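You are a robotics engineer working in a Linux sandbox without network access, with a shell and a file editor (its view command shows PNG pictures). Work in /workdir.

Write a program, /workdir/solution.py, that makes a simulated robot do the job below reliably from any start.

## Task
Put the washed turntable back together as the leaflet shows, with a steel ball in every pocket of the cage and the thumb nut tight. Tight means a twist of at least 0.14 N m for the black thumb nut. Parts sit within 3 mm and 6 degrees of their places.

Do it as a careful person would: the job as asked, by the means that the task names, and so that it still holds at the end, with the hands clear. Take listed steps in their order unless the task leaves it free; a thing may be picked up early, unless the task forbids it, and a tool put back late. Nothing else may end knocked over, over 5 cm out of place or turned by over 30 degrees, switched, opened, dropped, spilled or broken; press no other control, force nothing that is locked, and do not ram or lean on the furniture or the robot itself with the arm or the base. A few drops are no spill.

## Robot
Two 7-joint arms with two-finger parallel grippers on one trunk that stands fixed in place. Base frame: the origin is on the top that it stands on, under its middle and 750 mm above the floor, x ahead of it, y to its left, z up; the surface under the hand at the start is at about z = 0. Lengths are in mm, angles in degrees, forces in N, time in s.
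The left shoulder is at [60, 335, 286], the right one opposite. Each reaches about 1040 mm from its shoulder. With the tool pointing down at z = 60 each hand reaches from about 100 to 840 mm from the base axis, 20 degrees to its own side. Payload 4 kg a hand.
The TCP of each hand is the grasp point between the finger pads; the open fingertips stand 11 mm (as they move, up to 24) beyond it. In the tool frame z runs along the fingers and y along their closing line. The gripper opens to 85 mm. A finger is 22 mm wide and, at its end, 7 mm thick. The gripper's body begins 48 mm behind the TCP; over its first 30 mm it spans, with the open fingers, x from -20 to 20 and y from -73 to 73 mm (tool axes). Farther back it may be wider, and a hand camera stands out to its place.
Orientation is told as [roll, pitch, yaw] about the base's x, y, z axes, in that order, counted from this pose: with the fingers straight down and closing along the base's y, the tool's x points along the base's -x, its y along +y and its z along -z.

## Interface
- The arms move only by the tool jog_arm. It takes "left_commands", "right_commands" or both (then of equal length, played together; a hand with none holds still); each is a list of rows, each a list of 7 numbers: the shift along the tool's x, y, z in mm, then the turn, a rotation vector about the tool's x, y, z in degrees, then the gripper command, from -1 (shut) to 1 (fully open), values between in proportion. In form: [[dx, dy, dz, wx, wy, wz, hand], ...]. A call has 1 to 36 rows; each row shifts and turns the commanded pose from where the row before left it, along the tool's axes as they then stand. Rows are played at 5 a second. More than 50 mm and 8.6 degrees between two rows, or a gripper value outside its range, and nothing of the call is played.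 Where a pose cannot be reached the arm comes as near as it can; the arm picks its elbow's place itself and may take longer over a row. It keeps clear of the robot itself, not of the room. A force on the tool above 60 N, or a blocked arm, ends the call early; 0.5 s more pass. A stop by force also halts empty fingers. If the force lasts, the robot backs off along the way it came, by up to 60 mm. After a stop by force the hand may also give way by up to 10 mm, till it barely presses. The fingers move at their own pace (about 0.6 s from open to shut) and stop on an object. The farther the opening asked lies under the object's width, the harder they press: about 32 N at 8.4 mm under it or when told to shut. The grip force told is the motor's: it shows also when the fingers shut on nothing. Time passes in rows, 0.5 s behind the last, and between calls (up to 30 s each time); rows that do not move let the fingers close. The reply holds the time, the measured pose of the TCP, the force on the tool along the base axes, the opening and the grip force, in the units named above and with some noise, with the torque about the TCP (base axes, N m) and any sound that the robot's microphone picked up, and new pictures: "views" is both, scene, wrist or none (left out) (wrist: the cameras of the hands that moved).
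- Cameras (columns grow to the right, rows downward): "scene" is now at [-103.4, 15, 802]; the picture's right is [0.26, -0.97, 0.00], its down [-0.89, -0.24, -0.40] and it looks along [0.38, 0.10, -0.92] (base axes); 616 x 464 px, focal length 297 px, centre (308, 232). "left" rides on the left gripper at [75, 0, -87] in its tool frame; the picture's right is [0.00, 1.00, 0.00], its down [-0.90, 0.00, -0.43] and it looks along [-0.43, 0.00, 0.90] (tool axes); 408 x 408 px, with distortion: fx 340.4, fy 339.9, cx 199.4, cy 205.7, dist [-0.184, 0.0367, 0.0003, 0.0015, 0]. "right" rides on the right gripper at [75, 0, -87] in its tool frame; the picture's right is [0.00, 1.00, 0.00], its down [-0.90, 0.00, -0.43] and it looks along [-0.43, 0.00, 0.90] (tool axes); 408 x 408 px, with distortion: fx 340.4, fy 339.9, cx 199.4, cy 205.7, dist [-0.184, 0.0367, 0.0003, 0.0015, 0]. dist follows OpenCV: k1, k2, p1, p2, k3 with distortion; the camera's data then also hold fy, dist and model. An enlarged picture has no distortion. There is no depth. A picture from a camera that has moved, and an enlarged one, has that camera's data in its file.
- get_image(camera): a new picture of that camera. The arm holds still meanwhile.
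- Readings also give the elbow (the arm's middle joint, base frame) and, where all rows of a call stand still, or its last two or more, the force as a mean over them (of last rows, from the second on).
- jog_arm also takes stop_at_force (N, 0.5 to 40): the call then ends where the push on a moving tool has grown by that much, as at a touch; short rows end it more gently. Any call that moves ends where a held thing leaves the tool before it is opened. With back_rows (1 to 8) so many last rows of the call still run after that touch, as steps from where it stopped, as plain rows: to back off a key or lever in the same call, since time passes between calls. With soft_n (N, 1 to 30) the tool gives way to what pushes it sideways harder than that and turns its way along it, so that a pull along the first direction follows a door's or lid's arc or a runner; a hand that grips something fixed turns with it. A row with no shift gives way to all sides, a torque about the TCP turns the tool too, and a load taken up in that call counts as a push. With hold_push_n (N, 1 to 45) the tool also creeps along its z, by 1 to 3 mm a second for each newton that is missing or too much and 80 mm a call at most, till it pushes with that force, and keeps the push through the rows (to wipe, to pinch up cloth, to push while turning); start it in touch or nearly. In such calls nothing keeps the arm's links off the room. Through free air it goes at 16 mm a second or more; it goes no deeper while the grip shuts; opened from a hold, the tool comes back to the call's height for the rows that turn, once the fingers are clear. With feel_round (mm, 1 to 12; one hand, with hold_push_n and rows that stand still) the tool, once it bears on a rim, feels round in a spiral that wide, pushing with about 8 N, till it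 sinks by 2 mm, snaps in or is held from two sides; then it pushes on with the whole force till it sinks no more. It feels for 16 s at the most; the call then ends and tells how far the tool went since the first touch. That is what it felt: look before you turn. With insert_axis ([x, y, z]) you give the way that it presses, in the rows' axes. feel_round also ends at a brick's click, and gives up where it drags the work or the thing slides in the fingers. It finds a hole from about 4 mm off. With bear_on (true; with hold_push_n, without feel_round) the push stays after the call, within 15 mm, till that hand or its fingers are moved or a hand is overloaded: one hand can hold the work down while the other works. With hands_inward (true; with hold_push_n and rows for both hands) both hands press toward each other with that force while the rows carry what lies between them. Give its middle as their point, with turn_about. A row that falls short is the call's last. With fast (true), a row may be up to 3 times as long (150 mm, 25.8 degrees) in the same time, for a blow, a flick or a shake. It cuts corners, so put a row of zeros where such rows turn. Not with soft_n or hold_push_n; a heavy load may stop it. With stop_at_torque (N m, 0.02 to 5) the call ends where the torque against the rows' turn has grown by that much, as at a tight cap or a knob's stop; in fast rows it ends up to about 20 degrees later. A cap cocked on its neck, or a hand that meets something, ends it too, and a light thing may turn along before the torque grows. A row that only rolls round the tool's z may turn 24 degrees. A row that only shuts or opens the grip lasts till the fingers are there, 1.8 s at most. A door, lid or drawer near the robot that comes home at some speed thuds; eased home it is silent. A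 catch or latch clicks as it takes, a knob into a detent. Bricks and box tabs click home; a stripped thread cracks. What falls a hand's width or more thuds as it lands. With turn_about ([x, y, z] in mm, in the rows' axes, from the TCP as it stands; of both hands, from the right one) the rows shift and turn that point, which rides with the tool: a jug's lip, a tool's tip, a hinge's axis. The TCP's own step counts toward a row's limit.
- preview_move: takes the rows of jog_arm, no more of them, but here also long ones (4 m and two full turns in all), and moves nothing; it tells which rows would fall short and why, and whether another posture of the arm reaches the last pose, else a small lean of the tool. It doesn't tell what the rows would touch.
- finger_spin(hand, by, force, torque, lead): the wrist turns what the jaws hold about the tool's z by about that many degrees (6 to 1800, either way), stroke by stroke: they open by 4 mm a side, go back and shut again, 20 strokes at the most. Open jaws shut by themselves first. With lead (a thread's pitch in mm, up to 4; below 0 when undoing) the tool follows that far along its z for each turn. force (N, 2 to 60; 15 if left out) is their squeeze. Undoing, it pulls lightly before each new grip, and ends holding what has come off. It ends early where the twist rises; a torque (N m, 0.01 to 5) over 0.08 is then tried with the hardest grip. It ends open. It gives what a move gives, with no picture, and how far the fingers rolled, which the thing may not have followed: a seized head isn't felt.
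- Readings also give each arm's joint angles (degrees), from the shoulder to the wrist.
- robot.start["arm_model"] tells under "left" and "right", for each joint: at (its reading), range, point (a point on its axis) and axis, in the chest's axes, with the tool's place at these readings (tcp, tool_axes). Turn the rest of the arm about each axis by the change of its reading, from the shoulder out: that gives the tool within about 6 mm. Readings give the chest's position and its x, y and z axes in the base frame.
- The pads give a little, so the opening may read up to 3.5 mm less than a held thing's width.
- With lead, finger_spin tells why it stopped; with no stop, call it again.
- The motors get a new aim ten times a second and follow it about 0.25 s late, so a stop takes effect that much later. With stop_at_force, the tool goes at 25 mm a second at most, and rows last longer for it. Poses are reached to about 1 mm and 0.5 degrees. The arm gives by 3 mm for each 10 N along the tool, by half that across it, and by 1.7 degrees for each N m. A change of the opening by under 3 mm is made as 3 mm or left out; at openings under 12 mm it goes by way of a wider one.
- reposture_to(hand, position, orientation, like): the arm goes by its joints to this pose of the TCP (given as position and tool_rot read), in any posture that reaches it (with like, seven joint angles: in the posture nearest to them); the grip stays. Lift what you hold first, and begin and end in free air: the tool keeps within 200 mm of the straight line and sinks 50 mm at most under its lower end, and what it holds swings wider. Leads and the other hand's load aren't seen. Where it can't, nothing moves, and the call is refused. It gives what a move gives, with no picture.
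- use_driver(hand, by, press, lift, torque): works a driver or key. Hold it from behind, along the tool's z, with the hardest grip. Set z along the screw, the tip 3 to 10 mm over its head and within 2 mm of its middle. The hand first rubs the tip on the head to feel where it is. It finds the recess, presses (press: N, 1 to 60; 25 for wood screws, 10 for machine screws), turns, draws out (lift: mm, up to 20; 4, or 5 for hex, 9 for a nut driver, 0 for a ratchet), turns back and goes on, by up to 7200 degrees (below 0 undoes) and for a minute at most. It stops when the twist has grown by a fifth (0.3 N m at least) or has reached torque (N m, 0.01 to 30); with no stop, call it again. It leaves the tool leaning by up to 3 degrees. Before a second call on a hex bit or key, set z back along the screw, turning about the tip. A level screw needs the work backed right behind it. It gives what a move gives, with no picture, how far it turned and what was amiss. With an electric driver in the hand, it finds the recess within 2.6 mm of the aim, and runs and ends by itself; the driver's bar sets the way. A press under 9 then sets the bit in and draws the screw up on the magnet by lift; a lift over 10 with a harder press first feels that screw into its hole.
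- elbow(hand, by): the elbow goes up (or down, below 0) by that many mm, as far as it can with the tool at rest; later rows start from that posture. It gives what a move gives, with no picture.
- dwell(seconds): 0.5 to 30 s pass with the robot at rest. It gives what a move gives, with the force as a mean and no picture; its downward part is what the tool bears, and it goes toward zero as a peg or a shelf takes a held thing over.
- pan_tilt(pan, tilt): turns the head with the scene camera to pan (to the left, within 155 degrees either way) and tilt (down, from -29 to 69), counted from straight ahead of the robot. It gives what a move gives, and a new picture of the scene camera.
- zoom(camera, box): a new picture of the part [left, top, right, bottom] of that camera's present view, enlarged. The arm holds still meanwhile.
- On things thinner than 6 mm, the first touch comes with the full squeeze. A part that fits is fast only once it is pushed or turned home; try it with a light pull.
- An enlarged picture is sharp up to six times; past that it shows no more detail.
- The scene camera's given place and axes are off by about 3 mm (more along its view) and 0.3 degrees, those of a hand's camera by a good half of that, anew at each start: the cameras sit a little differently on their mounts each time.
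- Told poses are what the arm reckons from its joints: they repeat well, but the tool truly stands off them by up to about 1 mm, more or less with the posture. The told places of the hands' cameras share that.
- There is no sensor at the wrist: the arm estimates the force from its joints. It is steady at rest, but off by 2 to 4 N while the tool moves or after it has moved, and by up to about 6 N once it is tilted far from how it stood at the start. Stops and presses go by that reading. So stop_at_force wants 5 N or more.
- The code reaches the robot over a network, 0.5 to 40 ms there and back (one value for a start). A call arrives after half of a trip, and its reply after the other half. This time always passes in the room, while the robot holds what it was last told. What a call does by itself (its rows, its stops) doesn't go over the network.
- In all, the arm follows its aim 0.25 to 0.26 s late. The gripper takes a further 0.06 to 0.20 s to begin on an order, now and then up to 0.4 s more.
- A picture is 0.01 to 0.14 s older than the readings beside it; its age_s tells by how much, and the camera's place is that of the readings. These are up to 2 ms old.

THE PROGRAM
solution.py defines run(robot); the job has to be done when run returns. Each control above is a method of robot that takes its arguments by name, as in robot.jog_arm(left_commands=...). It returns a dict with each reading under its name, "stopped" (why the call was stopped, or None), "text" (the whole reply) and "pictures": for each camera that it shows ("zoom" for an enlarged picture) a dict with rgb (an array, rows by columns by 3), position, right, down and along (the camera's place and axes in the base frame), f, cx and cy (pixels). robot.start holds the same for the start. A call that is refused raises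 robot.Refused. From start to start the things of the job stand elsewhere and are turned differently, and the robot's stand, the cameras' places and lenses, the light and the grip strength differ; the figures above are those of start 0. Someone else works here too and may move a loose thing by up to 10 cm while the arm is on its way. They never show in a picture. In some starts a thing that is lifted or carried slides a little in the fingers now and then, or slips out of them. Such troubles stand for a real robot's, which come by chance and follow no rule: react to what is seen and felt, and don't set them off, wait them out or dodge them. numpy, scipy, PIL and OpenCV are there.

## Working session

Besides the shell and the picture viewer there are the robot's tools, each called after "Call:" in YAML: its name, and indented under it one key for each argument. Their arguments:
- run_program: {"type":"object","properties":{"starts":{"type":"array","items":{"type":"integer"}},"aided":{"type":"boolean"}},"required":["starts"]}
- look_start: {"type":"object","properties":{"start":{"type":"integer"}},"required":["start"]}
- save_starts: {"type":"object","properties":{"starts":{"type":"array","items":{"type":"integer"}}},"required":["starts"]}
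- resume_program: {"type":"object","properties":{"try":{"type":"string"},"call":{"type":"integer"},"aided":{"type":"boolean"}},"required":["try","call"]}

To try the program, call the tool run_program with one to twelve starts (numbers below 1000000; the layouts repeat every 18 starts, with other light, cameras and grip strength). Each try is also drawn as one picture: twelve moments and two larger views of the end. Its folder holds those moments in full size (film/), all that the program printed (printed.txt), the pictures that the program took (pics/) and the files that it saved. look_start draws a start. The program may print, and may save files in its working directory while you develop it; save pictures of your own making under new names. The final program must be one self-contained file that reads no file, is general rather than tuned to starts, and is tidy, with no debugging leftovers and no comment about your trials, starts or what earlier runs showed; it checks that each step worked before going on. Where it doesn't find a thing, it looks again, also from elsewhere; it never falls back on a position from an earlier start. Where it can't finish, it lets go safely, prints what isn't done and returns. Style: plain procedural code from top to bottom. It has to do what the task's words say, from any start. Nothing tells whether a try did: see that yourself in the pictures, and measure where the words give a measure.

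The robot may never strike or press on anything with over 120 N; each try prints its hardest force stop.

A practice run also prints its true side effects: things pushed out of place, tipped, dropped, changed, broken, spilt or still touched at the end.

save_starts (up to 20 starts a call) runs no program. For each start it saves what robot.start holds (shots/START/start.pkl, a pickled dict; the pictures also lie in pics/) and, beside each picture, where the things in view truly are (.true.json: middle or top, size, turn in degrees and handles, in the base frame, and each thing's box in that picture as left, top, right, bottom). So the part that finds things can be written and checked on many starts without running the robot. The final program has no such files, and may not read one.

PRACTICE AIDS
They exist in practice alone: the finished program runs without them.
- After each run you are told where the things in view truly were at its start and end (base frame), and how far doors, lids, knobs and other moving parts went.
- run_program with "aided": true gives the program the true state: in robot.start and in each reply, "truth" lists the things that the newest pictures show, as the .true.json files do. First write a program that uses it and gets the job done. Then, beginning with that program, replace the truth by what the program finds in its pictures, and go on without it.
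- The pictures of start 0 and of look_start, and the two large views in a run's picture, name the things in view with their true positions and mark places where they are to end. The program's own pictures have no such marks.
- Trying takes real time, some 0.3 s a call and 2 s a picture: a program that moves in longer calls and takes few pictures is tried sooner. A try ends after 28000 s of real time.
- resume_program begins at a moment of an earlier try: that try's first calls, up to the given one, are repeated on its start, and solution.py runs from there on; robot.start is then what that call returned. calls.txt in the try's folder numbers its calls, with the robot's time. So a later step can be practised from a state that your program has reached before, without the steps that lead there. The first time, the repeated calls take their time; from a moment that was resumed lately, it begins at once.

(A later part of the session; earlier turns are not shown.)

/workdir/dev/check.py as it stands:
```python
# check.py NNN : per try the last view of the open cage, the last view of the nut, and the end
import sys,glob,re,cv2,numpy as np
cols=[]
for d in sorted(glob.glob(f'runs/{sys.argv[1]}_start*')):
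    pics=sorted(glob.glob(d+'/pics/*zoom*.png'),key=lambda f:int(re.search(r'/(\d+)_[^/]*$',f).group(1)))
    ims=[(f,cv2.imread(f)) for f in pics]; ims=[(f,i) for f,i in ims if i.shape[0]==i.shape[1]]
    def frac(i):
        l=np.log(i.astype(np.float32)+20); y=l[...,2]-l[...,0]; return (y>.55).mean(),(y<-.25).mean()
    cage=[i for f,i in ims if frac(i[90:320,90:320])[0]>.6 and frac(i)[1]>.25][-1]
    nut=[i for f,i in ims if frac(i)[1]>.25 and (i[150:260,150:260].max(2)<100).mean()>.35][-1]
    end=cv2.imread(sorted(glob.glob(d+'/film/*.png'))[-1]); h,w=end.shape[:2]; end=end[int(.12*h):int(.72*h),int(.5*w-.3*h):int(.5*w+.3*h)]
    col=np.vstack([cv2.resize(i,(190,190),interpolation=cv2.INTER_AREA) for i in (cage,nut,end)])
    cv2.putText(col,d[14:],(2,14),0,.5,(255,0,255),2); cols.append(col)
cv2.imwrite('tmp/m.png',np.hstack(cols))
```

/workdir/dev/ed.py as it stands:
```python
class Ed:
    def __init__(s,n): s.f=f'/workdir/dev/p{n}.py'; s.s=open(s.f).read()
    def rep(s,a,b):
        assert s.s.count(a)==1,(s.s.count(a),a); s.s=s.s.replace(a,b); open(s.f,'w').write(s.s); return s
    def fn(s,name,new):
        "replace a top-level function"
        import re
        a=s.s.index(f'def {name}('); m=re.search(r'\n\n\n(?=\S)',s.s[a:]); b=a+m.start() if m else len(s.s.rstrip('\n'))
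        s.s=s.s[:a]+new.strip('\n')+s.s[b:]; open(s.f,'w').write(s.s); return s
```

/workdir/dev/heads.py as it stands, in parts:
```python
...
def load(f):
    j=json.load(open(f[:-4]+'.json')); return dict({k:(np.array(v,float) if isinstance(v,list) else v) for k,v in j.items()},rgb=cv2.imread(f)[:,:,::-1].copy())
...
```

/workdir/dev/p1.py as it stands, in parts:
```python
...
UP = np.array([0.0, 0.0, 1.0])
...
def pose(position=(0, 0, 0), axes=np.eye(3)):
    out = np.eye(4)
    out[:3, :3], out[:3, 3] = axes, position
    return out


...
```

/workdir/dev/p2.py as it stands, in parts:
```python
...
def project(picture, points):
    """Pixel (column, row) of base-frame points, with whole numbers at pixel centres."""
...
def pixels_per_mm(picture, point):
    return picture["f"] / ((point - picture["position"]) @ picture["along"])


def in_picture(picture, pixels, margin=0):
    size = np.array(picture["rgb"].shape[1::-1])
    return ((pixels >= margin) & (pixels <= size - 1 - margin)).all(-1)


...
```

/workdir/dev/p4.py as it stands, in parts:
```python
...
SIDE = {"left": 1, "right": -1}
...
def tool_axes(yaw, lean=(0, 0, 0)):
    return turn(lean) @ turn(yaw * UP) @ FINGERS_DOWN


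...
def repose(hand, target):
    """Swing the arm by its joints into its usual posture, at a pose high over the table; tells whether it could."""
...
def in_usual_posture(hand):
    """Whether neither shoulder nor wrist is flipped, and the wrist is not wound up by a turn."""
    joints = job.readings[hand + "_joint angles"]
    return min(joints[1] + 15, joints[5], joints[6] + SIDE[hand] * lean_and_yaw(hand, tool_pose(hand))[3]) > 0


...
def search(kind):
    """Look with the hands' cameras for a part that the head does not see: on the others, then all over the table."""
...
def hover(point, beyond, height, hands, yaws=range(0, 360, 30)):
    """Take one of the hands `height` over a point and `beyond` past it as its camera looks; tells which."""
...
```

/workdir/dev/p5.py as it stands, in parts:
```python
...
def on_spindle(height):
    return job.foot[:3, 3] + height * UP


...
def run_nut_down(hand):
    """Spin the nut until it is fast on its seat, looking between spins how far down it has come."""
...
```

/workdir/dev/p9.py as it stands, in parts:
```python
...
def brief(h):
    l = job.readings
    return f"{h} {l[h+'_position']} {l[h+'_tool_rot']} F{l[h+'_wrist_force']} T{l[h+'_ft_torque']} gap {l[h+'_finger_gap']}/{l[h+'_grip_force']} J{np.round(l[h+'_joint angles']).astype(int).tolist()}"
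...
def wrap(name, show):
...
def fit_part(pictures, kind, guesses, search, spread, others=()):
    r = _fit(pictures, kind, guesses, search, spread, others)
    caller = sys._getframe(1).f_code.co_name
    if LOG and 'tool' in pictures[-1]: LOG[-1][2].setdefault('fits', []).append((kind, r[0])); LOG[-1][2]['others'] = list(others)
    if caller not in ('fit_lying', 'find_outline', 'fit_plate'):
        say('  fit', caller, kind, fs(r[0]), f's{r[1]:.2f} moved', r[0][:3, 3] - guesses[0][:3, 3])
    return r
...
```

View /workdir/tmp/m.png

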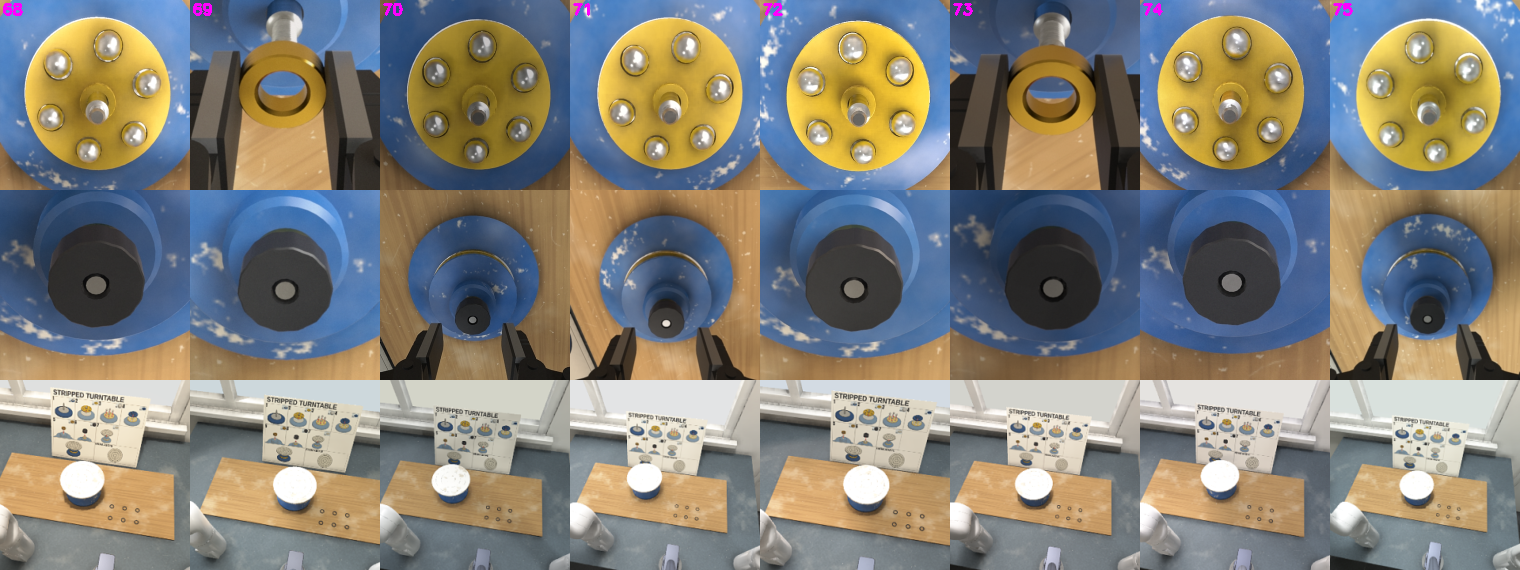

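Call:
run_program:
  starts: [76,77,78,79,80,81,82,83]

```text
start 76: the program ran to its end; ended at 816 s after 583 calls; force stops 0; side effects: none; picture: runs/035_start76/film.png
truly, at the start (base frame, mm): turntable foot middle [356.0, 144.0, 54.0], turned -90.0 degrees; yellow ball cage middle [179.0, 287.0, 15.0], turned -68.0 degrees; steel ball middle [378.0, 295.0, 18.0], turned -155.0 degrees; steel ball middle [333.0, -156.0, 18.0], turned -38.0 degrees; steel ball middle [502.0, -161.0, 18.0], turned 68.0 degrees; steel ball middle [326.0, -57.0, 18.0], turned -70.0 degrees; turntable hub middle [442.0, -50.0, 22.0], turned 9.0 degrees; brass collar middle [200.0, -13.0, 14.0], turned -40.0 degrees; white turntable plate middle [370.0, 458.0, 37.0], turned -53.0 degrees; black thumb nut middle [190.0, -148.0, 14.0], turned -94.0 degrees; turntable leaflet middle [620.0, 130.0, 133.0], turned -90.0 degrees; turntable ware board middle [356.0, 144.0, 6.0], turned -90.0 degrees
truly, at the end (base frame, mm): turntable foot middle [356.0, 144.0, 54.0], turned -90.0 degrees; steel ball middle [366.0, 174.0, 44.0], turned -128.0 degrees; turntable hub middle [356.0, 145.0, 64.0], turned 20.0 degrees; white turntable plate middle [356.0, 144.0, 85.0], turned -19.0 degrees
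Setback: the hub is not in the fingers
The turntable is together, and the nut stands a twist of 0.2 N m.

start 77: the program ran to its end; ended at 765 s after 559 calls; force stops 0; side effects: none; picture: runs/035_start77/film.png
truly, at the start (base frame, mm): turntable foot middle [356.0, 144.0, 54.0], turned -90.0 degrees; yellow ball cage middle [281.0, 314.0, 17.0], turned -90.0 degrees; steel ball middle [498.0, -140.0, 18.0], turned 37.0 degrees; steel ball middle [467.0, -205.0, 18.0], turned -55.0 degrees; steel ball middle [452.0, -10.0, 18.0], turned 104.0 degrees; turntable hub middle [371.0, -208.0, 22.0], turned 29.0 degrees; brass collar middle [402.0, 18.0, 14.0], turned -144.0 degrees; white turntable plate middle [455.0, 495.0, 37.0], turned -88.0 degrees; black thumb nut middle [177.0, -9.0, 7.0], turned -87.0 degrees; turntable ware board middle [356.0, 144.0, 6.0], turned -90.0 degrees; turntable leaflet middle [623.0, 77.0, 133.0], turned -91.0 degrees
truly, at the end (base frame, mm): turntable foot middle [356.0, 144.0, 54.0], turned -90.0 degrees; yellow ball cage middle [356.0, 144.0, 43.0], turned -86.0 degrees; steel ball middle [327.0, 159.0, 44.0], turned 121.0 degrees; brass collar middle [356.0, 144.0, 80.0], turned -132.0 degrees; white turntable plate middle [356.0, 144.0, 85.0], turned -49.0 degrees
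Setback: the right arm was stopped: stopped in row 6 (right hand): the held thing left the tool; the commanded pose is now the measured one
The turntable is together, and the nut stands a twist of 0.2 N m.

start 78: the program ran to its end; ended at 734 s after 539 calls; force stops 0; side effects: none; picture: runs/035_start78/film.png
truly, at the start (base frame, mm): turntable foot middle [356.0, 144.0, 54.0], turned -90.0 degrees; yellow ball cage middle [192.0, 307.0, 17.0], turned -42.0 degrees; steel ball middle [451.0, -129.0, 18.0], turned -124.0 degrees; steel ball middle [370.0, -196.0, 18.0], turned -159.0 degrees; steel ball middle [572.0, -115.0, 8.0], turned -147.0 degrees; steel ball middle [340.0, -99.0, 18.0], turned 7.0 degrees; turntable hub middle [382.0, -14.0, 22.0], turned -174.0 degrees; brass collar middle [199.0, -129.0, 14.0], turned 112.0 degrees; white turntable plate middle [400.0, 517.0, 37.0], turned 139.0 degrees; black thumb nut middle [173.0, 27.0, 7.0], turned 49.0 degrees; turntable leaflet middle [620.0, 130.0, 133.0], turned -90.0 degrees; turntable ware board middle [356.0, 144.0, 6.0], turned -90.0 degrees
truly, at the end (base frame, mm): turntable foot middle [356.0, 144.0, 54.0], turned -90.0 degrees; steel ball middle [368.0, 115.0, 44.0], turned -148.0 degrees; steel ball middle [343.0, 174.0, 44.0], turned -150.0 degrees; steel ball middle [388.0, 140.0, 44.0], turned 44.0 degrees; turntable hub middle [356.0, 145.0, 64.0], turned -170.0 degrees; white turntable plate middle [356.0, 144.0, 85.0], turned 172.0 degrees
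The turntable is together, and the nut stands a twist of 0.2 N m.

start 79: the program ran to its end; ended at 784 s after 609 calls; force stops 0; side effects: none; picture: runs/035_start79/film.png
truly, at the start (base frame, mm): turntable foot middle [349.0, 151.0, 54.0], turned -90.0 degrees; yellow ball cage middle [276.0, 322.0, 17.0], turned -90.0 degrees; steel ball middle [479.0, 87.0, 18.0], turned -91.0 degrees; steel ball middle [198.0, 8.0, 18.0], turned -169.0 degrees; steel ball middle [238.0, 17.0, 18.0], turned 7.0 degrees; steel ball middle [503.0, -104.0, 18.0], turned -159.0 degrees; turntable hub middle [374.0, -21.0, 22.0], turned -22.0 degrees; brass collar middle [277.0, -148.0, 14.0], turned -52.0 degrees; white turntable plate middle [425.0, 512.0, 37.0], turned 67.0 degrees; black thumb nut middle [459.0, -113.0, 17.0], turned -21.0 degrees; turntable leaflet middle [620.0, 130.0, 133.0], turned -90.0 degrees; turntable ware board middle [349.0, 151.0, 6.0], turned -90.0 degrees
truly, at the end (base frame, mm): turntable foot middle [349.0, 151.0, 54.0], turned -90.0 degrees; steel ball middle [324.0, 132.0, 44.0], turned 170.0 degrees; white turntable plate middle [349.0, 152.0, 85.0], turned 100.0 degrees
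Setback: the right arm was stopped: stopped in row 7 (right hand): the held thing left the tool; the commanded pose is now the measured one
Setback: the hub is not in the fingers
The turntable is together, and the nut stands a twist of 0.2 N m.

start 80: the program ran to its end; ended at 776 s after 578 calls; force stops 0; side effects: none; picture: runs/035_start80/film.png
truly, at the start (base frame, mm): turntable foot middle [356.0, 44.0, 54.0], turned -90.0 degrees; yellow ball cage middle [184.0, 200.0, 15.0], turned 11.0 degrees; steel ball middle [483.0, -265.0, 18.0], turned -4.0 degrees; steel ball middle [338.0, -177.0, 18.0], turned 4.0 degrees; steel ball middle [408.0, -133.0, 18.0], turned -32.0 degrees; turntable hub middle [155.0, -103.0, 17.0], turned 97.0 degrees; brass collar middle [250.0, -261.0, 14.0], turned 58.0 degrees; white turntable plate middle [411.0, 431.0, 37.0], turned -158.0 degrees; black thumb nut middle [403.0, -245.0, 17.0], turned 149.0 degrees; turntable leaflet middle [629.0, 44.0, 133.0], turned -91.0 degrees; turntable ware board middle [356.0, 44.0, 6.0], turned -90.0 degrees
truly, at the end (base frame, mm): turntable foot middle [356.0, 44.0, 54.0], turned -90.0 degrees; steel ball middle [356.0, 12.0, 44.0], turned -41.0 degrees; steel ball middle [355.0, 76.0, 44.0], turned -76.0 degrees; white turntable plate middle [356.0, 45.0, 85.0], turned -123.0 degrees
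Setback: the right arm was stopped: stopped in row 5 (right hand): the held thing left the tool; the commanded pose is now the measured one
The turntable is together, and the nut stands a twist of 0.2 N m.

start 81: the program ran to its end; ended at 738 s after 529 calls; force stops 0; side effects: none; picture: runs/035_start81/film.png
truly, at the start (base frame, mm): turntable foot middle [356.0, 144.0, 54.0], turned -90.0 degrees; yellow ball cage middle [214.0, 365.0, 17.0], turned 101.0 degrees; steel ball middle [478.0, 225.0, 18.0], turned 9.0 degrees; steel ball middle [209.0, 111.0, 18.0], turned -46.0 degrees; steel ball middle [328.0, -152.0, 18.0], turned 169.0 degrees; steel ball middle [228.0, -143.0, 18.0], turned 116.0 degrees; steel ball middle [140.0, -47.0, 8.0], turned 59.0 degrees; steel ball middle [274.0, 22.0, 18.0], turned -165.0 degrees; turntable hub middle [374.0, -13.0, 22.0], turned -169.0 degrees; brass collar middle [448.0, -187.0, 14.0], turned -132.0 degrees; white turntable plate middle [416.0, 419.0, 37.0], turned -90.0 degrees; black thumb nut middle [189.0, 51.0, 14.0], turned 119.0 degrees; turntable ware board middle [356.0, 144.0, 6.0], turned -90.0 degrees; turntable leaflet middle [625.0, 115.0, 133.0], turned -91.0 degrees
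truly, at the end (base frame, mm): turntable foot middle [356.0, 144.0, 54.0], turned -90.0 degrees; yellow ball cage middle [356.0, 145.0, 43.0], turned 106.0 degrees; steel ball middle [379.0, 167.0, 44.0], turned 10.0 degrees; steel ball middle [348.0, 176.0, 44.0], turned 166.0 degrees; turntable hub middle [356.0, 145.0, 64.0], turned -163.0 degrees; white turntable plate middle [356.0, 144.0, 85.0], turned -46.0 degrees
The turntable is together, and the nut stands a twist of 0.2 N m.

start 82: the program ran to its end; ended at 771 s after 561 calls; force stops 0; side effects: none; picture: runs/035_start82/film.png
truly, at the start (base frame, mm): turntable foot middle [297.0, 88.0, 54.0], turned -90.0 degrees; yellow ball cage middle [123.0, 172.0, 15.0], turned 0.0 degrees; steel ball middle [483.0, -169.0, 8.0], turned -97.0 degrees; steel ball middle [416.0, -173.0, 18.0], turned -68.0 degrees; steel ball middle [366.0, -251.0, 18.0], turned -35.0 degrees; steel ball middle [429.0, -21.0, 18.0], turned 164.0 degrees; turntable hub middle [107.0, -129.0, 18.0], turned -3.0 degrees; brass collar middle [387.0, -64.0, 14.0], turned -172.0 degrees; white turntable plate middle [387.0, 457.0, 37.0], turned -100.0 degrees; black thumb nut middle [150.0, 33.0, 17.0], turned -114.0 degrees; turntable leaflet middle [576.0, 98.0, 133.0], turned -92.0 degrees; turntable ware board middle [297.0, 88.0, 6.0], turned -90.0 degrees
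truly, at the end (base frame, mm): turntable foot middle [303.0, 78.0, 54.0], turned -90.0 degrees; steel ball middle [334.0, 89.0, 44.0], turned -130.0 degrees; brass collar middle [303.0, 78.0, 80.0], turned -169.0 degrees; white turntable plate middle [304.0, 78.0, 85.0], turned -65.0 degrees
Setback: the cage is not in the fingers
The turntable is together, and the nut stands a twist of 0.2 N m.

start 83: the program ran to its end; ended at 796 s after 570 calls; force stops 0; side effects: none; picture: runs/035_start83/film.png
truly, at the start (base frame, mm): turntable foot middle [356.0, 144.0, 54.0], turned -90.0 degrees; yellow ball cage middle [440.0, 324.0, 17.0], turned 171.0 degrees; steel ball middle [271.0, 306.0, 18.0], turned -16.0 degrees; steel ball middle [201.0, -186.0, 18.0], turned 150.0 degrees; steel ball middle [300.0, -153.0, 18.0], turned 177.0 degrees; steel ball middle [405.0, -70.0, 18.0], turned 32.0 degrees; turntable hub middle [421.0, -16.0, 22.0], turned -90.0 degrees; brass collar middle [344.0, -201.0, 14.0], turned -139.0 degrees; white turntable plate middle [354.0, 505.0, 37.0], turned 82.0 degrees; black thumb nut middle [210.0, 93.0, 17.0], turned 42.0 degrees; turntable ware board middle [356.0, 144.0, 6.0], turned -90.0 degrees; turntable leaflet middle [627.0, 123.0, 133.0], turned -90.0 degrees
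truly, at the end (base frame, mm): turntable foot middle [356.0, 144.0, 54.0], turned -90.0 degrees; yellow ball cage middle [355.0, 144.0, 43.0], turned 165.0 degrees; steel ball middle [347.0, 175.0, 44.0], turned -47.0 degrees; steel ball middle [386.0, 135.0, 44.0], turned 123.0 degrees; turntable hub middle [356.0, 144.0, 64.0], turned -88.0 degrees; white turntable plate middle [356.0, 144.0, 85.0], turned 114.0 degrees
Setback: the collar is not in the fingers
The turntable is together, and the nut stands a twist of 0.2 N m.
```

```bash
cd /workdir; python3 - <<'EOF'
s=open('dev/check.py').read()
s=s.replace("if frac(i[90:320,90:320])[0]>.6 and frac(i)[1]>.25]","if frac(i[90:320,90:320])[0]>.6 and frac(i)[1]>.25 and frac(i[330:,100:300])[1]>.3]")
open('dev/check.py','w').write(s)
EOF
python3 dev/check.py 034 && python3 -c "
import cv2; cv2.imwrite('tmp/a.png',cv2.imread('tmp/m.png')[:190])" && python3 dev/check.py 035 && python3 -c "
import cv2,numpy as np; cv2.imwrite('tmp/m.png',np.vstack([cv2.imread('tmp/a.png'),cv2.imread('tmp/m.png')]))"; for s in 77 79 80 82; do cat runs/035_start$s/printed.txt | cut -c1-100; grep -n -v -E "jog_arm$|zoom$|preview_move$|pan_tilt$" runs/035_start$s/calls.txt | head -5; grep pan_tilt runs/035_start$s/calls.txt | tr '\n' ';'; echo; done
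```

```text
Setback: the right arm was stopped: stopped in row 6 (right hand): the held thing left the tool; the
The turntable is together, and the nut stands a twist of 0.2 N m.
452:452 515.6 s finger_spin
466:466 592.2 s finger_spin
482:482 633.5 s finger_spin
496:496 657.6 s finger_spin
508:508 681.0 s finger_spin
5 7.9 s pan_tilt;353 358.5 s pan_tilt;
Setback: the right arm was stopped: stopped in row 7 (right hand): the held thing left the tool; the
Setback: the hub is not in the fingers
The turntable is together, and the nut stands a twist of 0.2 N m.
499:499 535.5 s finger_spin
515:515 612.9 s finger_spin
530:530 653.3 s finger_spin
547:547 679.3 s finger_spin
556:556 700.4 s finger_spin
5 7.8 s pan_tilt;327 305.3 s pan_tilt;370 351.0 s pan_tilt;
Setback: the right arm was stopped: stopped in row 5 (right hand): the held thing left the tool; the
The turntable is together, and the nut stands a twist of 0.2 N m.
462:462 527.7 s finger_spin
479:479 607.3 s finger_spin
493:493 638.5 s finger_spin
510:510 664.5 s finger_spin
522:522 687.8 s finger_spin
5 8.8 s pan_tilt;66 96.2 s pan_tilt;
Setback: the cage is not in the fingers
The turntable is together, and the nut stands a twist of 0.2 N m.
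459:459 530.5 s finger_spin
473:473 612.5 s finger_spin
487:487 642.6 s finger_spin
502:502 666.7 s finger_spin
514:514 690.0 s finger_spin
5 8.3 s pan_tilt;66 93.0 s pan_tilt;
```

View /workdir/tmp/m.png

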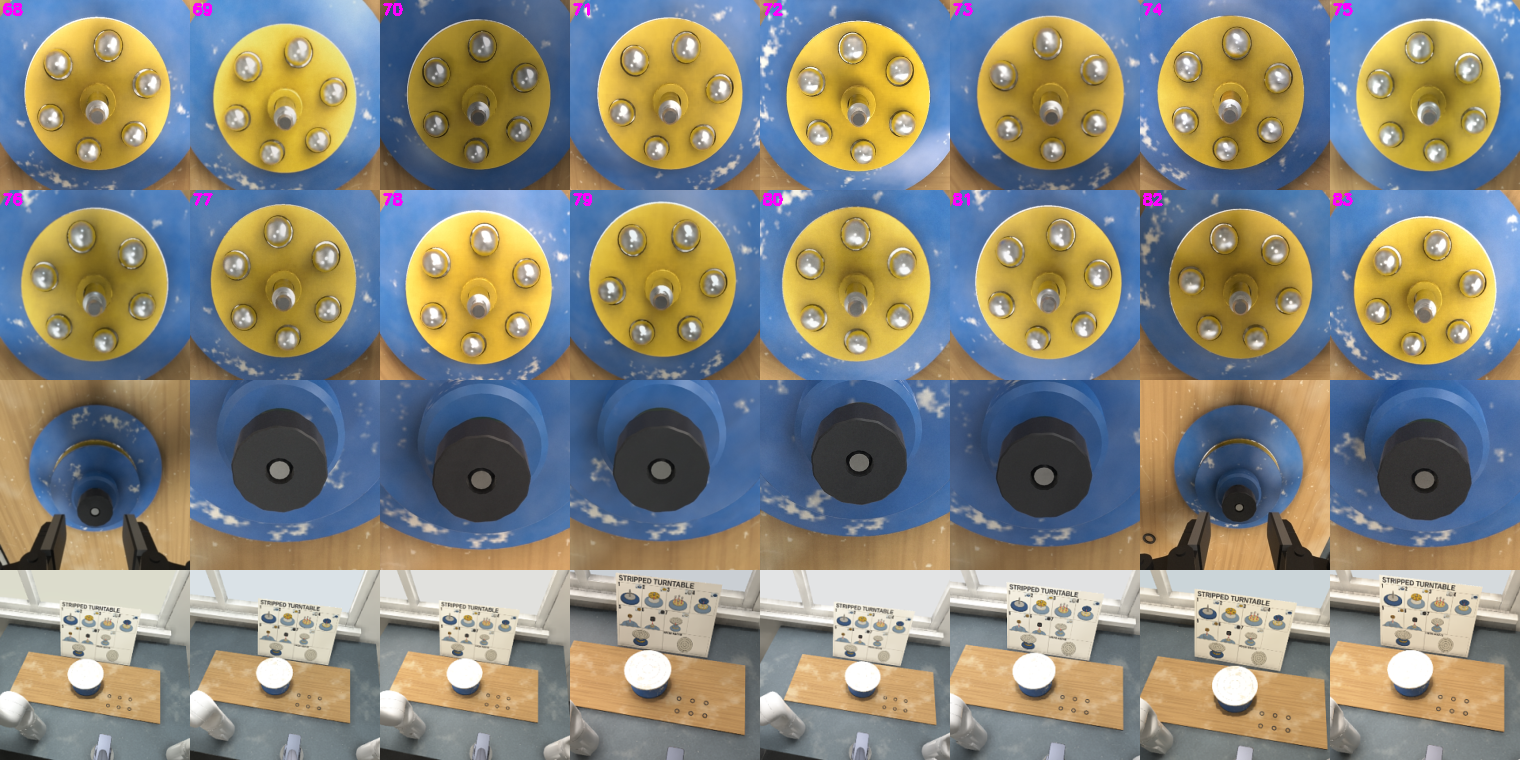

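View /workdir/runs/035_start82/film.png

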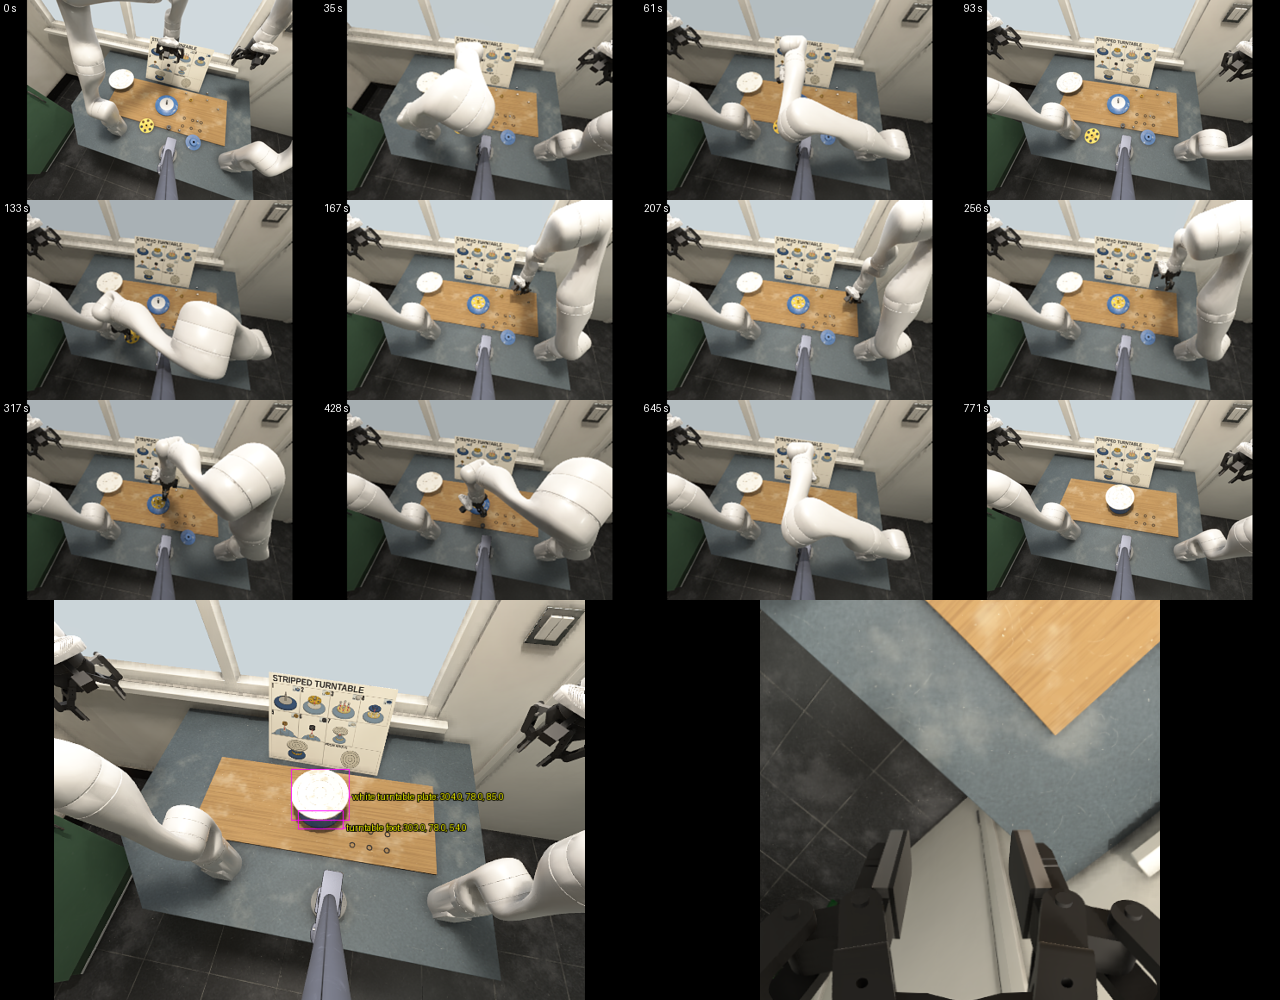

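```bash
cd /workdir && cat > dev/t_foot.py <<'EOF'
import sys,glob,re,json; sys.path.insert(0,'dev')
from t_fit import *
np.set_printoptions(precision=1,suppress=True)
d=sys.argv[1]; at=pose([float(sys.argv[2]),float(sys.argv[3]),10])
out=[]
for f in sorted(glob.glob(d+'/pics/*zoom*.png'),key=lambda f:int(re.search(r'/(\d+)_[^/]*$',f).group(1))):
    im=cv2.imread(f)[:,:,::-1]
    if im.shape[0]!=im.shape[1]: continue
    j=json.load(open(f[:-4]+'.json')); p={k:(np.array(v,float) if isinstance(v,list) else v) for k,v in j.items() if k in ('position','right','down','along','f','cx','cy')}; p['rgb']=np.ascontiguousarray(im)
    c=at[:3,3]+15*UP
    if not in_picture(p,project(p,c),60) or not 1.6<pixels_per_mm(p,c)<2.5: continue
    fr,s=fit_part([p],'foot',[at],16,(20,20,.3,.1,.1,.01))
    if s>.45: out.append(f"{f.split('/')[-1][:3]}:{fr[0,3]:.1f},{fr[1,3]:.1f}")
print(' '.join(out))
EOF
python3 dev/t_foot.py runs/035_start82 297 88; ls runs/035_start82/pics | tail -24 | grep png | tr '\n' ' '; tail -42 runs/035_start82/calls.txt | tr '\n' ';'
```

```text
023:296.8,87.2 026:296.5,87.3 030:297.1,87.9 033:297.7,87.5 040:296.4,87.3 043:297.9,86.9 047:297.7,89.2 050:296.1,89.7 094:297.1,88.5 133:297.2,91.1 163:297.6,89.4 175:296.9,91.3 201:297.5,89.8 212:297.0,90.9 237:297.6,87.8 251:297.4,88.5 283:294.7,90.4 295:296.9,90.2 323:298.4,88.0 334:297.6,88.4 362:296.3,90.7 375:295.7,90.9 409:297.7,88.3 436:298.1,89.4 445:297.5,89.7 475:298.0,89.7 485:297.4,89.7 492:298.4,88.0 504:303.3,84.8 508:303.3,84.9 519:304.3,77.6 523:304.2,77.7 534:304.3,77.2 538:304.1,77.4 548:304.4,77.5 563:302.7,76.5
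523_zoom.png 534_zoom.png 535_zoom.png 538_zoom.png 548_zoom.png 563_zoom.png 570_zoom.png 585_zoom.png 588_zoom.png 590_zoom.png 592_zoom.png 596_zoom.png 519 700.2 s jog_arm;520 700.2 s preview_move;521 705.0 s jog_arm;522 705.0 s zoom;523 705.4 s preview_move;524 710.3 s jog_arm;525 710.4 s preview_move;526 710.4 s preview_move;527 710.5 s preview_move;528 718.0 s jog_arm;529 718.0 s zoom;530 722.2 s jog_arm;531 723.0 s jog_arm;532 723.7 s jog_arm;533 724.5 s jog_arm;534 728.8 s jog_arm;535 730.1 s jog_arm;536 733.9 s jog_arm;537 733.9 s preview_move;538 734.0 s preview_move;539 734.0 s preview_move;540 740.6 s jog_arm;541 740.6 s preview_move;542 745.4 s jog_arm;543 745.4 s zoom;544 746.5 s jog_arm;545 747.4 s jog_arm;546 747.4 s zoom;547 748.4 s jog_arm;548 748.4 s zoom;549 749.3 s jog_arm;550 749.4 s zoom;551 754.6 s jog_arm;552 756.3 s jog_arm;553 758.7 s jog_arm;554 758.7 s zoom;555 758.9 s preview_move;556 763.6 s jog_arm;557 763.7 s preview_move;558 770.0 s jog_arm;559 770.1 s preview_move;560 770.8 s jog_arm;
```

```bash
cd /workdir; sed -n 450,462p runs/035_start82/calls.txt | tr '\n' ';'; cat > solution.py <<'EOF'
import numpy as np
def run(robot):
    s = robot.start
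    hand = min(("left", "right"), key=lambda h: s[h + "_position"][2])
    def show(r):
        print(hand, r[hand + "_position"], r[hand + "_tool_rot"], r[hand + "_wrist_force"], np.round(r[hand + "_joint angles"]).astype(int).tolist(), r[hand + "_elbow"])
    show(s)
    r = robot.finger_spin(hand=hand, by=1200, lead=1.25, torque=0.2)
    show(r); print([l for l in r["text"].split("\n") if not l.startswith(("left_", "right_", "chest", "head"))])
EOF
for d in runs/033_start6[0-7] runs/031_start5[4-9]; do grep -E "feel_to|spin_nut" $d/trace.txt | grep -B1 "spin_nut" | head -2 | sed -E 's/.*(left|right) (\[[^]]*\]) \[[^]]*\] F.*J(\[.*)/\1 \2 \3/' | tr '\n' ' '; echo; done
```

```text
450 455.8 s preview_move;451 455.8 s preview_move;452 457.0 s jog_arm;453 457.0 s preview_move;454 459.8 s jog_arm;455 459.8 s zoom;456 460.8 s jog_arm;457 461.5 s jog_arm;458 463.2 s jog_arm;459 530.5 s finger_spin;460 531.5 s jog_arm;461 532.8 s jog_arm;462 537.1 s jog_arm;right [355.5, 142.0, 118.1] [-94, -58, -114, 77, -53, 78, 80] right [355.8, 143.1, 150.0] [-100, -48, -132, 75, -35, 72, 63] 
right [349.6, 152.6, 118.8] [45, 47, -27, 76, 22, 62, 25] right [350.4, 151.6, 152.1] [50, 43, -17, 74, 12, 64, -2] 
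right [355.9, 44.1, 117.7] [26, 42, -42, 95, 32, 56, 21] right [355.7, 44.6, 151.0] [45, 32, -10, 94, 6, 54, -21] 
right [357.2, 144.9, 118.4] [-99, -53, -128, 76, -41, 70, 73] right [355.4, 144.0, 149.3] [-100, -49, -132, 75, -35, 71, 56] 
right [296.7, 87.5, 118.4] [48, 37, -19, 95, 15, 51, 27] right [296.2, 86.9, 148.8] [47, 34, -20, 93, 14, 56, -20] 
right [355.8, 142.8, 118.0] [52, 44, -10, 78, 8, 59, 36] right [355.9, 142.9, 152.4] [41, 46, -34, 74, 26, 68, -2] 
right [378.1, 164.9, 118.7] [50, 48, -14, 69, 12, 64, 35] right [378.9, 165.5, 150.3] [40, 50, -37, 67, 28, 71, -2] 
left [355.7, 144.5, 118.2] [-112, -31, -126, 120, -34, 46, 107] left [355.2, 143.8, 150.7] [-109, -27, -123, 116, -29, 52, 118] 
right [356.5, 44.4, 118.5] [35, 38, -26, 95, 20, 52, 31] right [356.4, 43.8, 151.6] [34, 35, -28, 93, 18, 57, -20] 
right [355.2, 143.6, 118.9] [64, 44, 11, 78, -9, 60, 49] right [357.0, 144.2, 151.5] [31, 54, -57, 74, 44, 74, -5] 
right [392.6, 166.7, 117.6] [57, 48, 1, 68, -1, 64, 44] right [393.1, 167.5, 149.4] [34, 56, -52, 64, 41, 77, 2] 
left [355.7, 145.3, 117.1] [-103, -41, -107, 119, -48, 58, 122] left [356.2, 144.6, 149.7] [-112, -26, -127, 117, -26, 50, 130] 
left [355.6, 143.8, 118.2] [-3, 31, -48, 119, 32, 45, 35] left [355.1, 144.3, 150.8] [-6, 27, -52, 116, 28, 50, 64] 
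right [357.1, 142.9, 117.0] [54, 44, -7, 78, 6, 59, 38] right [355.1, 144.5, 148.7] [42, 45, -30, 75, 23, 66, 1] 
```

Call:
resume_program:
  try: "035_start82"
  call: 458

```text
start 82: the program ran to its end; ended at 531 s after 1 calls; force stops 0; side effects: none; picture: runs/036_start82/film.png
truly, at the start (base frame, mm): turntable foot middle [297.0, 88.0, 54.0], turned -90.0 degrees; yellow ball cage middle [123.0, 172.0, 15.0], turned 0.0 degrees; steel ball middle [483.0, -169.0, 8.0], turned -97.0 degrees; steel ball middle [416.0, -173.0, 18.0], turned -68.0 degrees; steel ball middle [366.0, -251.0, 18.0], turned -35.0 degrees; steel ball middle [429.0, -21.0, 18.0], turned 164.0 degrees; turntable hub middle [107.0, -129.0, 18.0], turned -3.0 degrees; brass collar middle [387.0, -64.0, 14.0], turned -172.0 degrees; white turntable plate middle [387.0, 457.0, 37.0], turned -100.0 degrees; black thumb nut middle [150.0, 33.0, 17.0], turned -114.0 degrees; turntable leaflet middle [576.0, 98.0, 133.0], turned -92.0 degrees; turntable ware board middle [297.0, 88.0, 6.0], turned -90.0 degrees
truly, at the end (base frame, mm): turntable foot middle [302.0, 85.0, 54.0], turned -91.0 degrees; yellow ball cage middle [302.0, 85.0, 43.0], turned -162.0 degrees; steel ball middle [333.0, 95.0, 44.0], turned -132.0 degrees; turntable hub middle [301.0, 85.0, 64.0], turned -9.0 degrees; brass collar middle [302.0, 85.0, 80.0], turned -168.0 degrees; white turntable plate middle [387.0, 457.0, 37.0], turned -100.0 degrees; black thumb nut middle [302.0, 85.0, 96.0], turned -5.0 degrees; turntable ware board middle [297.0, 88.0, 6.0], turned -90.0 degrees; turntable leaflet middle [576.0, 98.0, 133.0], turned -92.0 degrees
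right [296.0, 88.2, 117.5] [0.1, 0.1, -80.0] [0.0, -0.3, 1.4] [-93, -43, -132, 95, -36, 59, 73] [61.0, -41.0, 592.1]
right [302.5, 84.7, 116.2] [0.6, 0.0, 29.5] [1.1, -1.4, 0.8] [-82, -69, -88, 94, -70, 91, -154] [-9.0, 59.9, 427.8]
['t: 530.5', 'fingers rolled: 971.0', 'strokes: 6']
```

```bash
cd /workdir && cat > /tmp/e.py <<'EOF'
import sys; sys.path.insert(0,'dev')
from ed import Ed
e=Ed(5)
e.rep('''    hand = hover(on_spindle(0), 0, 150, SIDE)
    run_nut_down(hand)
''','''    hand = hover(on_spindle(0), 0, 150, SIDE)
    if not in_usual_posture(hand):  # a flipped arm's elbow drifts toward the trunk, which pulls the tool aside
        repose(hand, pose(on_spindle(290), tool_axes(0)))
    run_nut_down(hand)
''')
e=Ed(9)
e.rep("wrap('over_nut',","wrap('repose', lambda r, h, t: f'{r} ' + brief(h)); wrap('over_nut',")
EOF
python3 /tmp/e.py && python3 dev/build.py dev
```

```text
built 1551 lines; long: []
```

Call:
run_program:
  starts: [82,60,67,57,84,85,86,87]

```text
start 82: the program ran to its end; ended at 723 s after 535 calls; force stops 0; side effects: none; picture: runs/037_start82/film.png
truly, at the start (base frame, mm): turntable foot middle [297.0, 88.0, 54.0], turned -90.0 degrees; yellow ball cage middle [123.0, 172.0, 15.0], turned 0.0 degrees; steel ball middle [483.0, -169.0, 8.0], turned -97.0 degrees; steel ball middle [416.0, -173.0, 18.0], turned -68.0 degrees; steel ball middle [366.0, -251.0, 18.0], turned -35.0 degrees; steel ball middle [429.0, -21.0, 18.0], turned 164.0 degrees; turntable hub middle [107.0, -129.0, 18.0], turned -3.0 degrees; brass collar middle [387.0, -64.0, 14.0], turned -172.0 degrees; white turntable plate middle [387.0, 457.0, 37.0], turned -100.0 degrees; black thumb nut middle [150.0, 33.0, 17.0], turned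 -114.0 degrees; turntable leaflet middle [576.0, 98.0, 133.0], turned -92.0 degrees; turntable ware board middle [297.0, 88.0, 6.0], turned -90.0 degrees
truly, at the end (base frame, mm): turntable foot middle [297.0, 88.0, 54.0], turned -90.0 degrees; steel ball middle [310.0, 117.0, 44.0], turned 94.0 degrees; brass collar middle [297.0, 88.0, 80.0], turned -168.0 degrees; white turntable plate middle [297.0, 88.0, 85.0], turned -60.0 degrees
The turntable is together, and the nut stands a twist of 0.2 N m.

start 60: the program ran to its end; ended at 835 s after 593 calls; force stops 0; side effects: none; picture: runs/037_start60/film.png
truly, at the start (base frame, mm): turntable foot middle [356.0, 144.0, 54.0], turned -90.0 degrees; yellow ball cage middle [192.0, 307.0, 17.0], turned -42.0 degrees; steel ball middle [451.0, -129.0, 18.0], turned -124.0 degrees; steel ball middle [370.0, -196.0, 18.0], turned -159.0 degrees; steel ball middle [572.0, -115.0, 8.0], turned -147.0 degrees; turntable hub middle [382.0, -14.0, 22.0], turned -174.0 degrees; brass collar middle [199.0, -129.0, 14.0], turned 112.0 degrees; white turntable plate middle [400.0, 517.0, 37.0], turned 139.0 degrees; black thumb nut middle [173.0, 27.0, 7.0], turned 49.0 degrees; turntable leaflet middle [620.0, 130.0, 133.0], turned -90.0 degrees; turntable ware board middle [356.0, 144.0, 6.0], turned -90.0 degrees
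truly, at the end (base frame, mm): turntable foot middle [356.0, 144.0, 54.0], turned -90.0 degrees; steel ball middle [331.0, 163.0, 44.0], turned 84.0 degrees; turntable hub middle [356.0, 145.0, 64.0], turned -171.0 degrees; white turntable plate middle [356.0, 144.0, 85.0], turned 173.0 degrees
Setback: the right arm was stopped: stopped in row 3 (right hand): the held thing left the tool; the commanded pose is now the measured one
Setback: the cage is not seen on the foot
The turntable is together, and the nut stands a twist of 0.2 N m.

start 67: the program ran to its end; ended at 742 s after 538 calls; force stops 0; side effects: none; picture: runs/037_start67/film.png
truly, at the start (base frame, mm): turntable foot middle [356.0, 144.0, 54.0], turned -90.0 degrees; yellow ball cage middle [215.0, 387.0, 17.0], turned 34.0 degrees; steel ball middle [311.0, -185.0, 18.0], turned 72.0 degrees; steel ball middle [481.0, 51.0, 18.0], turned -166.0 degrees; steel ball middle [497.0, -144.0, 18.0], turned -62.0 degrees; turntable hub middle [423.0, -67.0, 22.0], turned 77.0 degrees; brass collar middle [267.0, 19.0, 14.0], turned -64.0 degrees; white turntable plate middle [412.0, 511.0, 37.0], turned 98.0 degrees; black thumb nut middle [178.0, -149.0, 7.0], turned 114.0 degrees; turntable ware board middle [356.0, 144.0, 6.0], turned -90.0 degrees; turntable leaflet middle [626.0, 128.0, 133.0], turned -91.0 degrees
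truly, at the end (base frame, mm): turntable foot middle [356.0, 144.0, 54.0], turned -90.0 degrees; steel ball middle [388.0, 146.0, 44.0], turned -118.0 degrees; turntable hub middle [356.0, 144.0, 64.0], turned 80.0 degrees; brass collar middle [356.0, 145.0, 80.0], turned -59.0 degrees; white turntable plate middle [356.0, 144.0, 85.0], turned 131.0 degrees
The turntable is together, and the nut stands a twist of 0.2 N m.

start 57: the program ran to its end; ended at 756 s after 530 calls; force stops 0; side effects: none; picture: runs/037_start57/film.png
truly, at the start (base frame, mm): turntable foot middle [356.0, 144.0, 54.0], turned -90.0 degrees; yellow ball cage middle [192.0, 345.0, 17.0], turned -85.0 degrees; steel ball middle [469.0, 272.0, 18.0], turned 41.0 degrees; steel ball middle [334.0, -159.0, 18.0], turned 20.0 degrees; steel ball middle [426.0, 310.0, 18.0], turned 28.0 degrees; steel ball middle [422.0, -171.0, 18.0], turned -145.0 degrees; turntable hub middle [315.0, -23.0, 24.0], turned 120.0 degrees; brass collar middle [283.0, -132.0, 14.0], turned -123.0 degrees; white turntable plate middle [464.0, 498.0, 37.0], turned -67.0 degrees; black thumb nut middle [257.0, -193.0, 17.0], turned -30.0 degrees; turntable leaflet middle [620.0, 130.0, 133.0], turned -90.0 degrees; turntable ware board middle [356.0, 144.0, 6.0], turned -90.0 degrees
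truly, at the end (base frame, mm): turntable foot middle [356.0, 144.0, 54.0], turned -90.0 degrees; steel ball middle [351.0, 176.0, 44.0], turned 95.0 degrees; steel ball middle [381.0, 166.0, 44.0], turned 23.0 degrees; turntable hub middle [356.0, 145.0, 64.0], turned 124.0 degrees; white turntable plate middle [356.0, 145.0, 85.0], turned -28.0 degrees
The turntable is together, and the nut stands a twist of 0.2 N m.

start 84: the program ran to its end; ended at 771 s after 580 calls; force stops 0; side effects: none; picture: runs/037_start84/film.png
truly, at the start (base frame, mm): turntable foot middle [379.0, 166.0, 54.0], turned 77.0 degrees; yellow ball cage middle [198.0, 304.0, 17.0], turned 102.0 degrees; steel ball middle [203.0, -17.0, 18.0], turned 95.0 degrees; steel ball middle [489.0, -170.0, 18.0], turned -57.0 degrees; steel ball middle [169.0, 12.0, 8.0], turned 68.0 degrees; steel ball middle [358.0, -157.0, 18.0], turned -118.0 degrees; turntable hub middle [170.0, -123.0, 18.0], turned -122.0 degrees; brass collar middle [373.0, -111.0, 14.0], turned 116.0 degrees; white turntable plate middle [385.0, 495.0, 37.0], turned 97.0 degrees; black thumb nut middle [256.0, -175.0, 17.0], turned -97.0 degrees; turntable leaflet middle [630.0, 128.0, 133.0], turned -90.0 degrees; turntable ware board middle [356.0, 144.0, 6.0], turned -90.0 degrees
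truly, at the end (base frame, mm): turntable foot middle [379.0, 166.0, 54.0], turned 77.0 degrees; white turntable plate middle [379.0, 167.0, 85.0], turned 132.0 degrees
Setback: the right hand finds no way to its aim
The turntable is together, and the nut stands a twist of 0.2 N m.

start 85: the program ran to its end; ended at 752 s after 523 calls; force stops 0; side effects: none; picture: runs/037_start85/film.png
truly, at the start (base frame, mm): turntable foot middle [356.0, 144.0, 54.0], turned -90.0 degrees; yellow ball cage middle [215.0, 387.0, 17.0], turned 34.0 degrees; steel ball middle [311.0, -185.0, 18.0], turned 72.0 degrees; steel ball middle [481.0, 51.0, 18.0], turned -166.0 degrees; steel ball middle [497.0, -144.0, 18.0], turned -62.0 degrees; turntable hub middle [423.0, -67.0, 22.0], turned 77.0 degrees; brass collar middle [267.0, 19.0, 14.0], turned -64.0 degrees; white turntable plate middle [412.0, 511.0, 37.0], turned 98.0 degrees; black thumb nut middle [178.0, -149.0, 7.0], turned 114.0 degrees; turntable leaflet middle [626.0, 128.0, 133.0], turned -91.0 degrees; turntable ware board middle [356.0, 144.0, 6.0], turned -90.0 degrees
truly, at the end (base frame, mm): turntable foot middle [356.0, 144.0, 54.0], turned -90.0 degrees; steel ball middle [352.0, 112.0, 44.0], turned 142.0 degrees; turntable hub middle [356.0, 145.0, 64.0], turned 79.0 degrees; brass collar middle [356.0, 145.0, 80.0], turned -60.0 degrees; white turntable plate middle [356.0, 145.0, 85.0], turned 133.0 degrees
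The turntable is together, and the nut stands a twist of 0.2 N m.

start 86: the program ran to its end; ended at 745 s after 530 calls; force stops 0; side effects: none; picture: runs/037_start86/film.png
truly, at the start (base frame, mm): turntable foot middle [356.0, 144.0, 54.0], turned -90.0 degrees; yellow ball cage middle [201.0, 343.0, 17.0], turned -166.0 degrees; steel ball middle [411.0, -150.0, 18.0], turned -124.0 degrees; steel ball middle [331.0, -18.0, 18.0], turned -117.0 degrees; steel ball middle [423.0, -73.0, 18.0], turned -45.0 degrees; turntable hub middle [421.0, -16.0, 22.0], turned -90.0 degrees; brass collar middle [247.0, -166.0, 14.0], turned 95.0 degrees; white turntable plate middle [352.0, 518.0, 37.0], turned 179.0 degrees; black thumb nut middle [539.0, -150.0, 7.0], turned -34.0 degrees; turntable leaflet middle [628.0, 131.0, 133.0], turned -90.0 degrees; turntable ware board middle [356.0, 144.0, 6.0], turned -90.0 degrees
truly, at the end (base frame, mm): turntable foot middle [356.0, 144.0, 54.0], turned -90.0 degrees; steel ball middle [350.0, 112.0, 44.0], turned 179.0 degrees; steel ball middle [380.0, 122.0, 44.0], turned -115.0 degrees; steel ball middle [362.0, 175.0, 44.0], turned -57.0 degrees; turntable hub middle [355.0, 144.0, 64.0], turned -85.0 degrees; white turntable plate middle [355.0, 145.0, 85.0], turned -147.0 degrees; black thumb nut middle [356.0, 144.0, 92.0], turned -57.0 degrees
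The turntable is together, and the nut stands a twist of 0.2 N m.

start 87: the program ran to its end; ended at 790 s after 578 calls; force stops 0; side effects: none; picture: runs/037_start87/film.png
truly, at the start (base frame, mm): turntable foot middle [346.0, 49.0, 54.0], turned -90.0 degrees; yellow ball cage middle [198.0, 289.0, 17.0], turned 54.0 degrees; steel ball middle [435.0, -288.0, 18.0], turned -70.0 degrees; steel ball middle [505.0, -192.0, 18.0], turned -114.0 degrees; steel ball middle [357.0, -287.0, 18.0], turned -170.0 degrees; turntable hub middle [411.0, -111.0, 22.0], turned -90.0 degrees; brass collar middle [324.0, -170.0, 14.0], turned 177.0 degrees; white turntable plate middle [391.0, 405.0, 37.0], turned 88.0 degrees; black thumb nut middle [452.0, -238.0, 17.0], turned -95.0 degrees; turntable leaflet middle [620.0, 30.0, 133.0], turned -90.0 degrees; turntable ware board middle [346.0, 49.0, 6.0], turned -90.0 degrees
truly, at the end (base frame, mm): turntable foot middle [346.0, 49.0, 54.0], turned -90.0 degrees; turntable hub middle [347.0, 49.0, 64.0], turned -86.0 degrees; white turntable plate middle [347.0, 49.0, 85.0], turned 122.0 degrees
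Setback: the nut is not in the fingers
The turntable is together, and the nut stands a twist of 0.2 N m.
```

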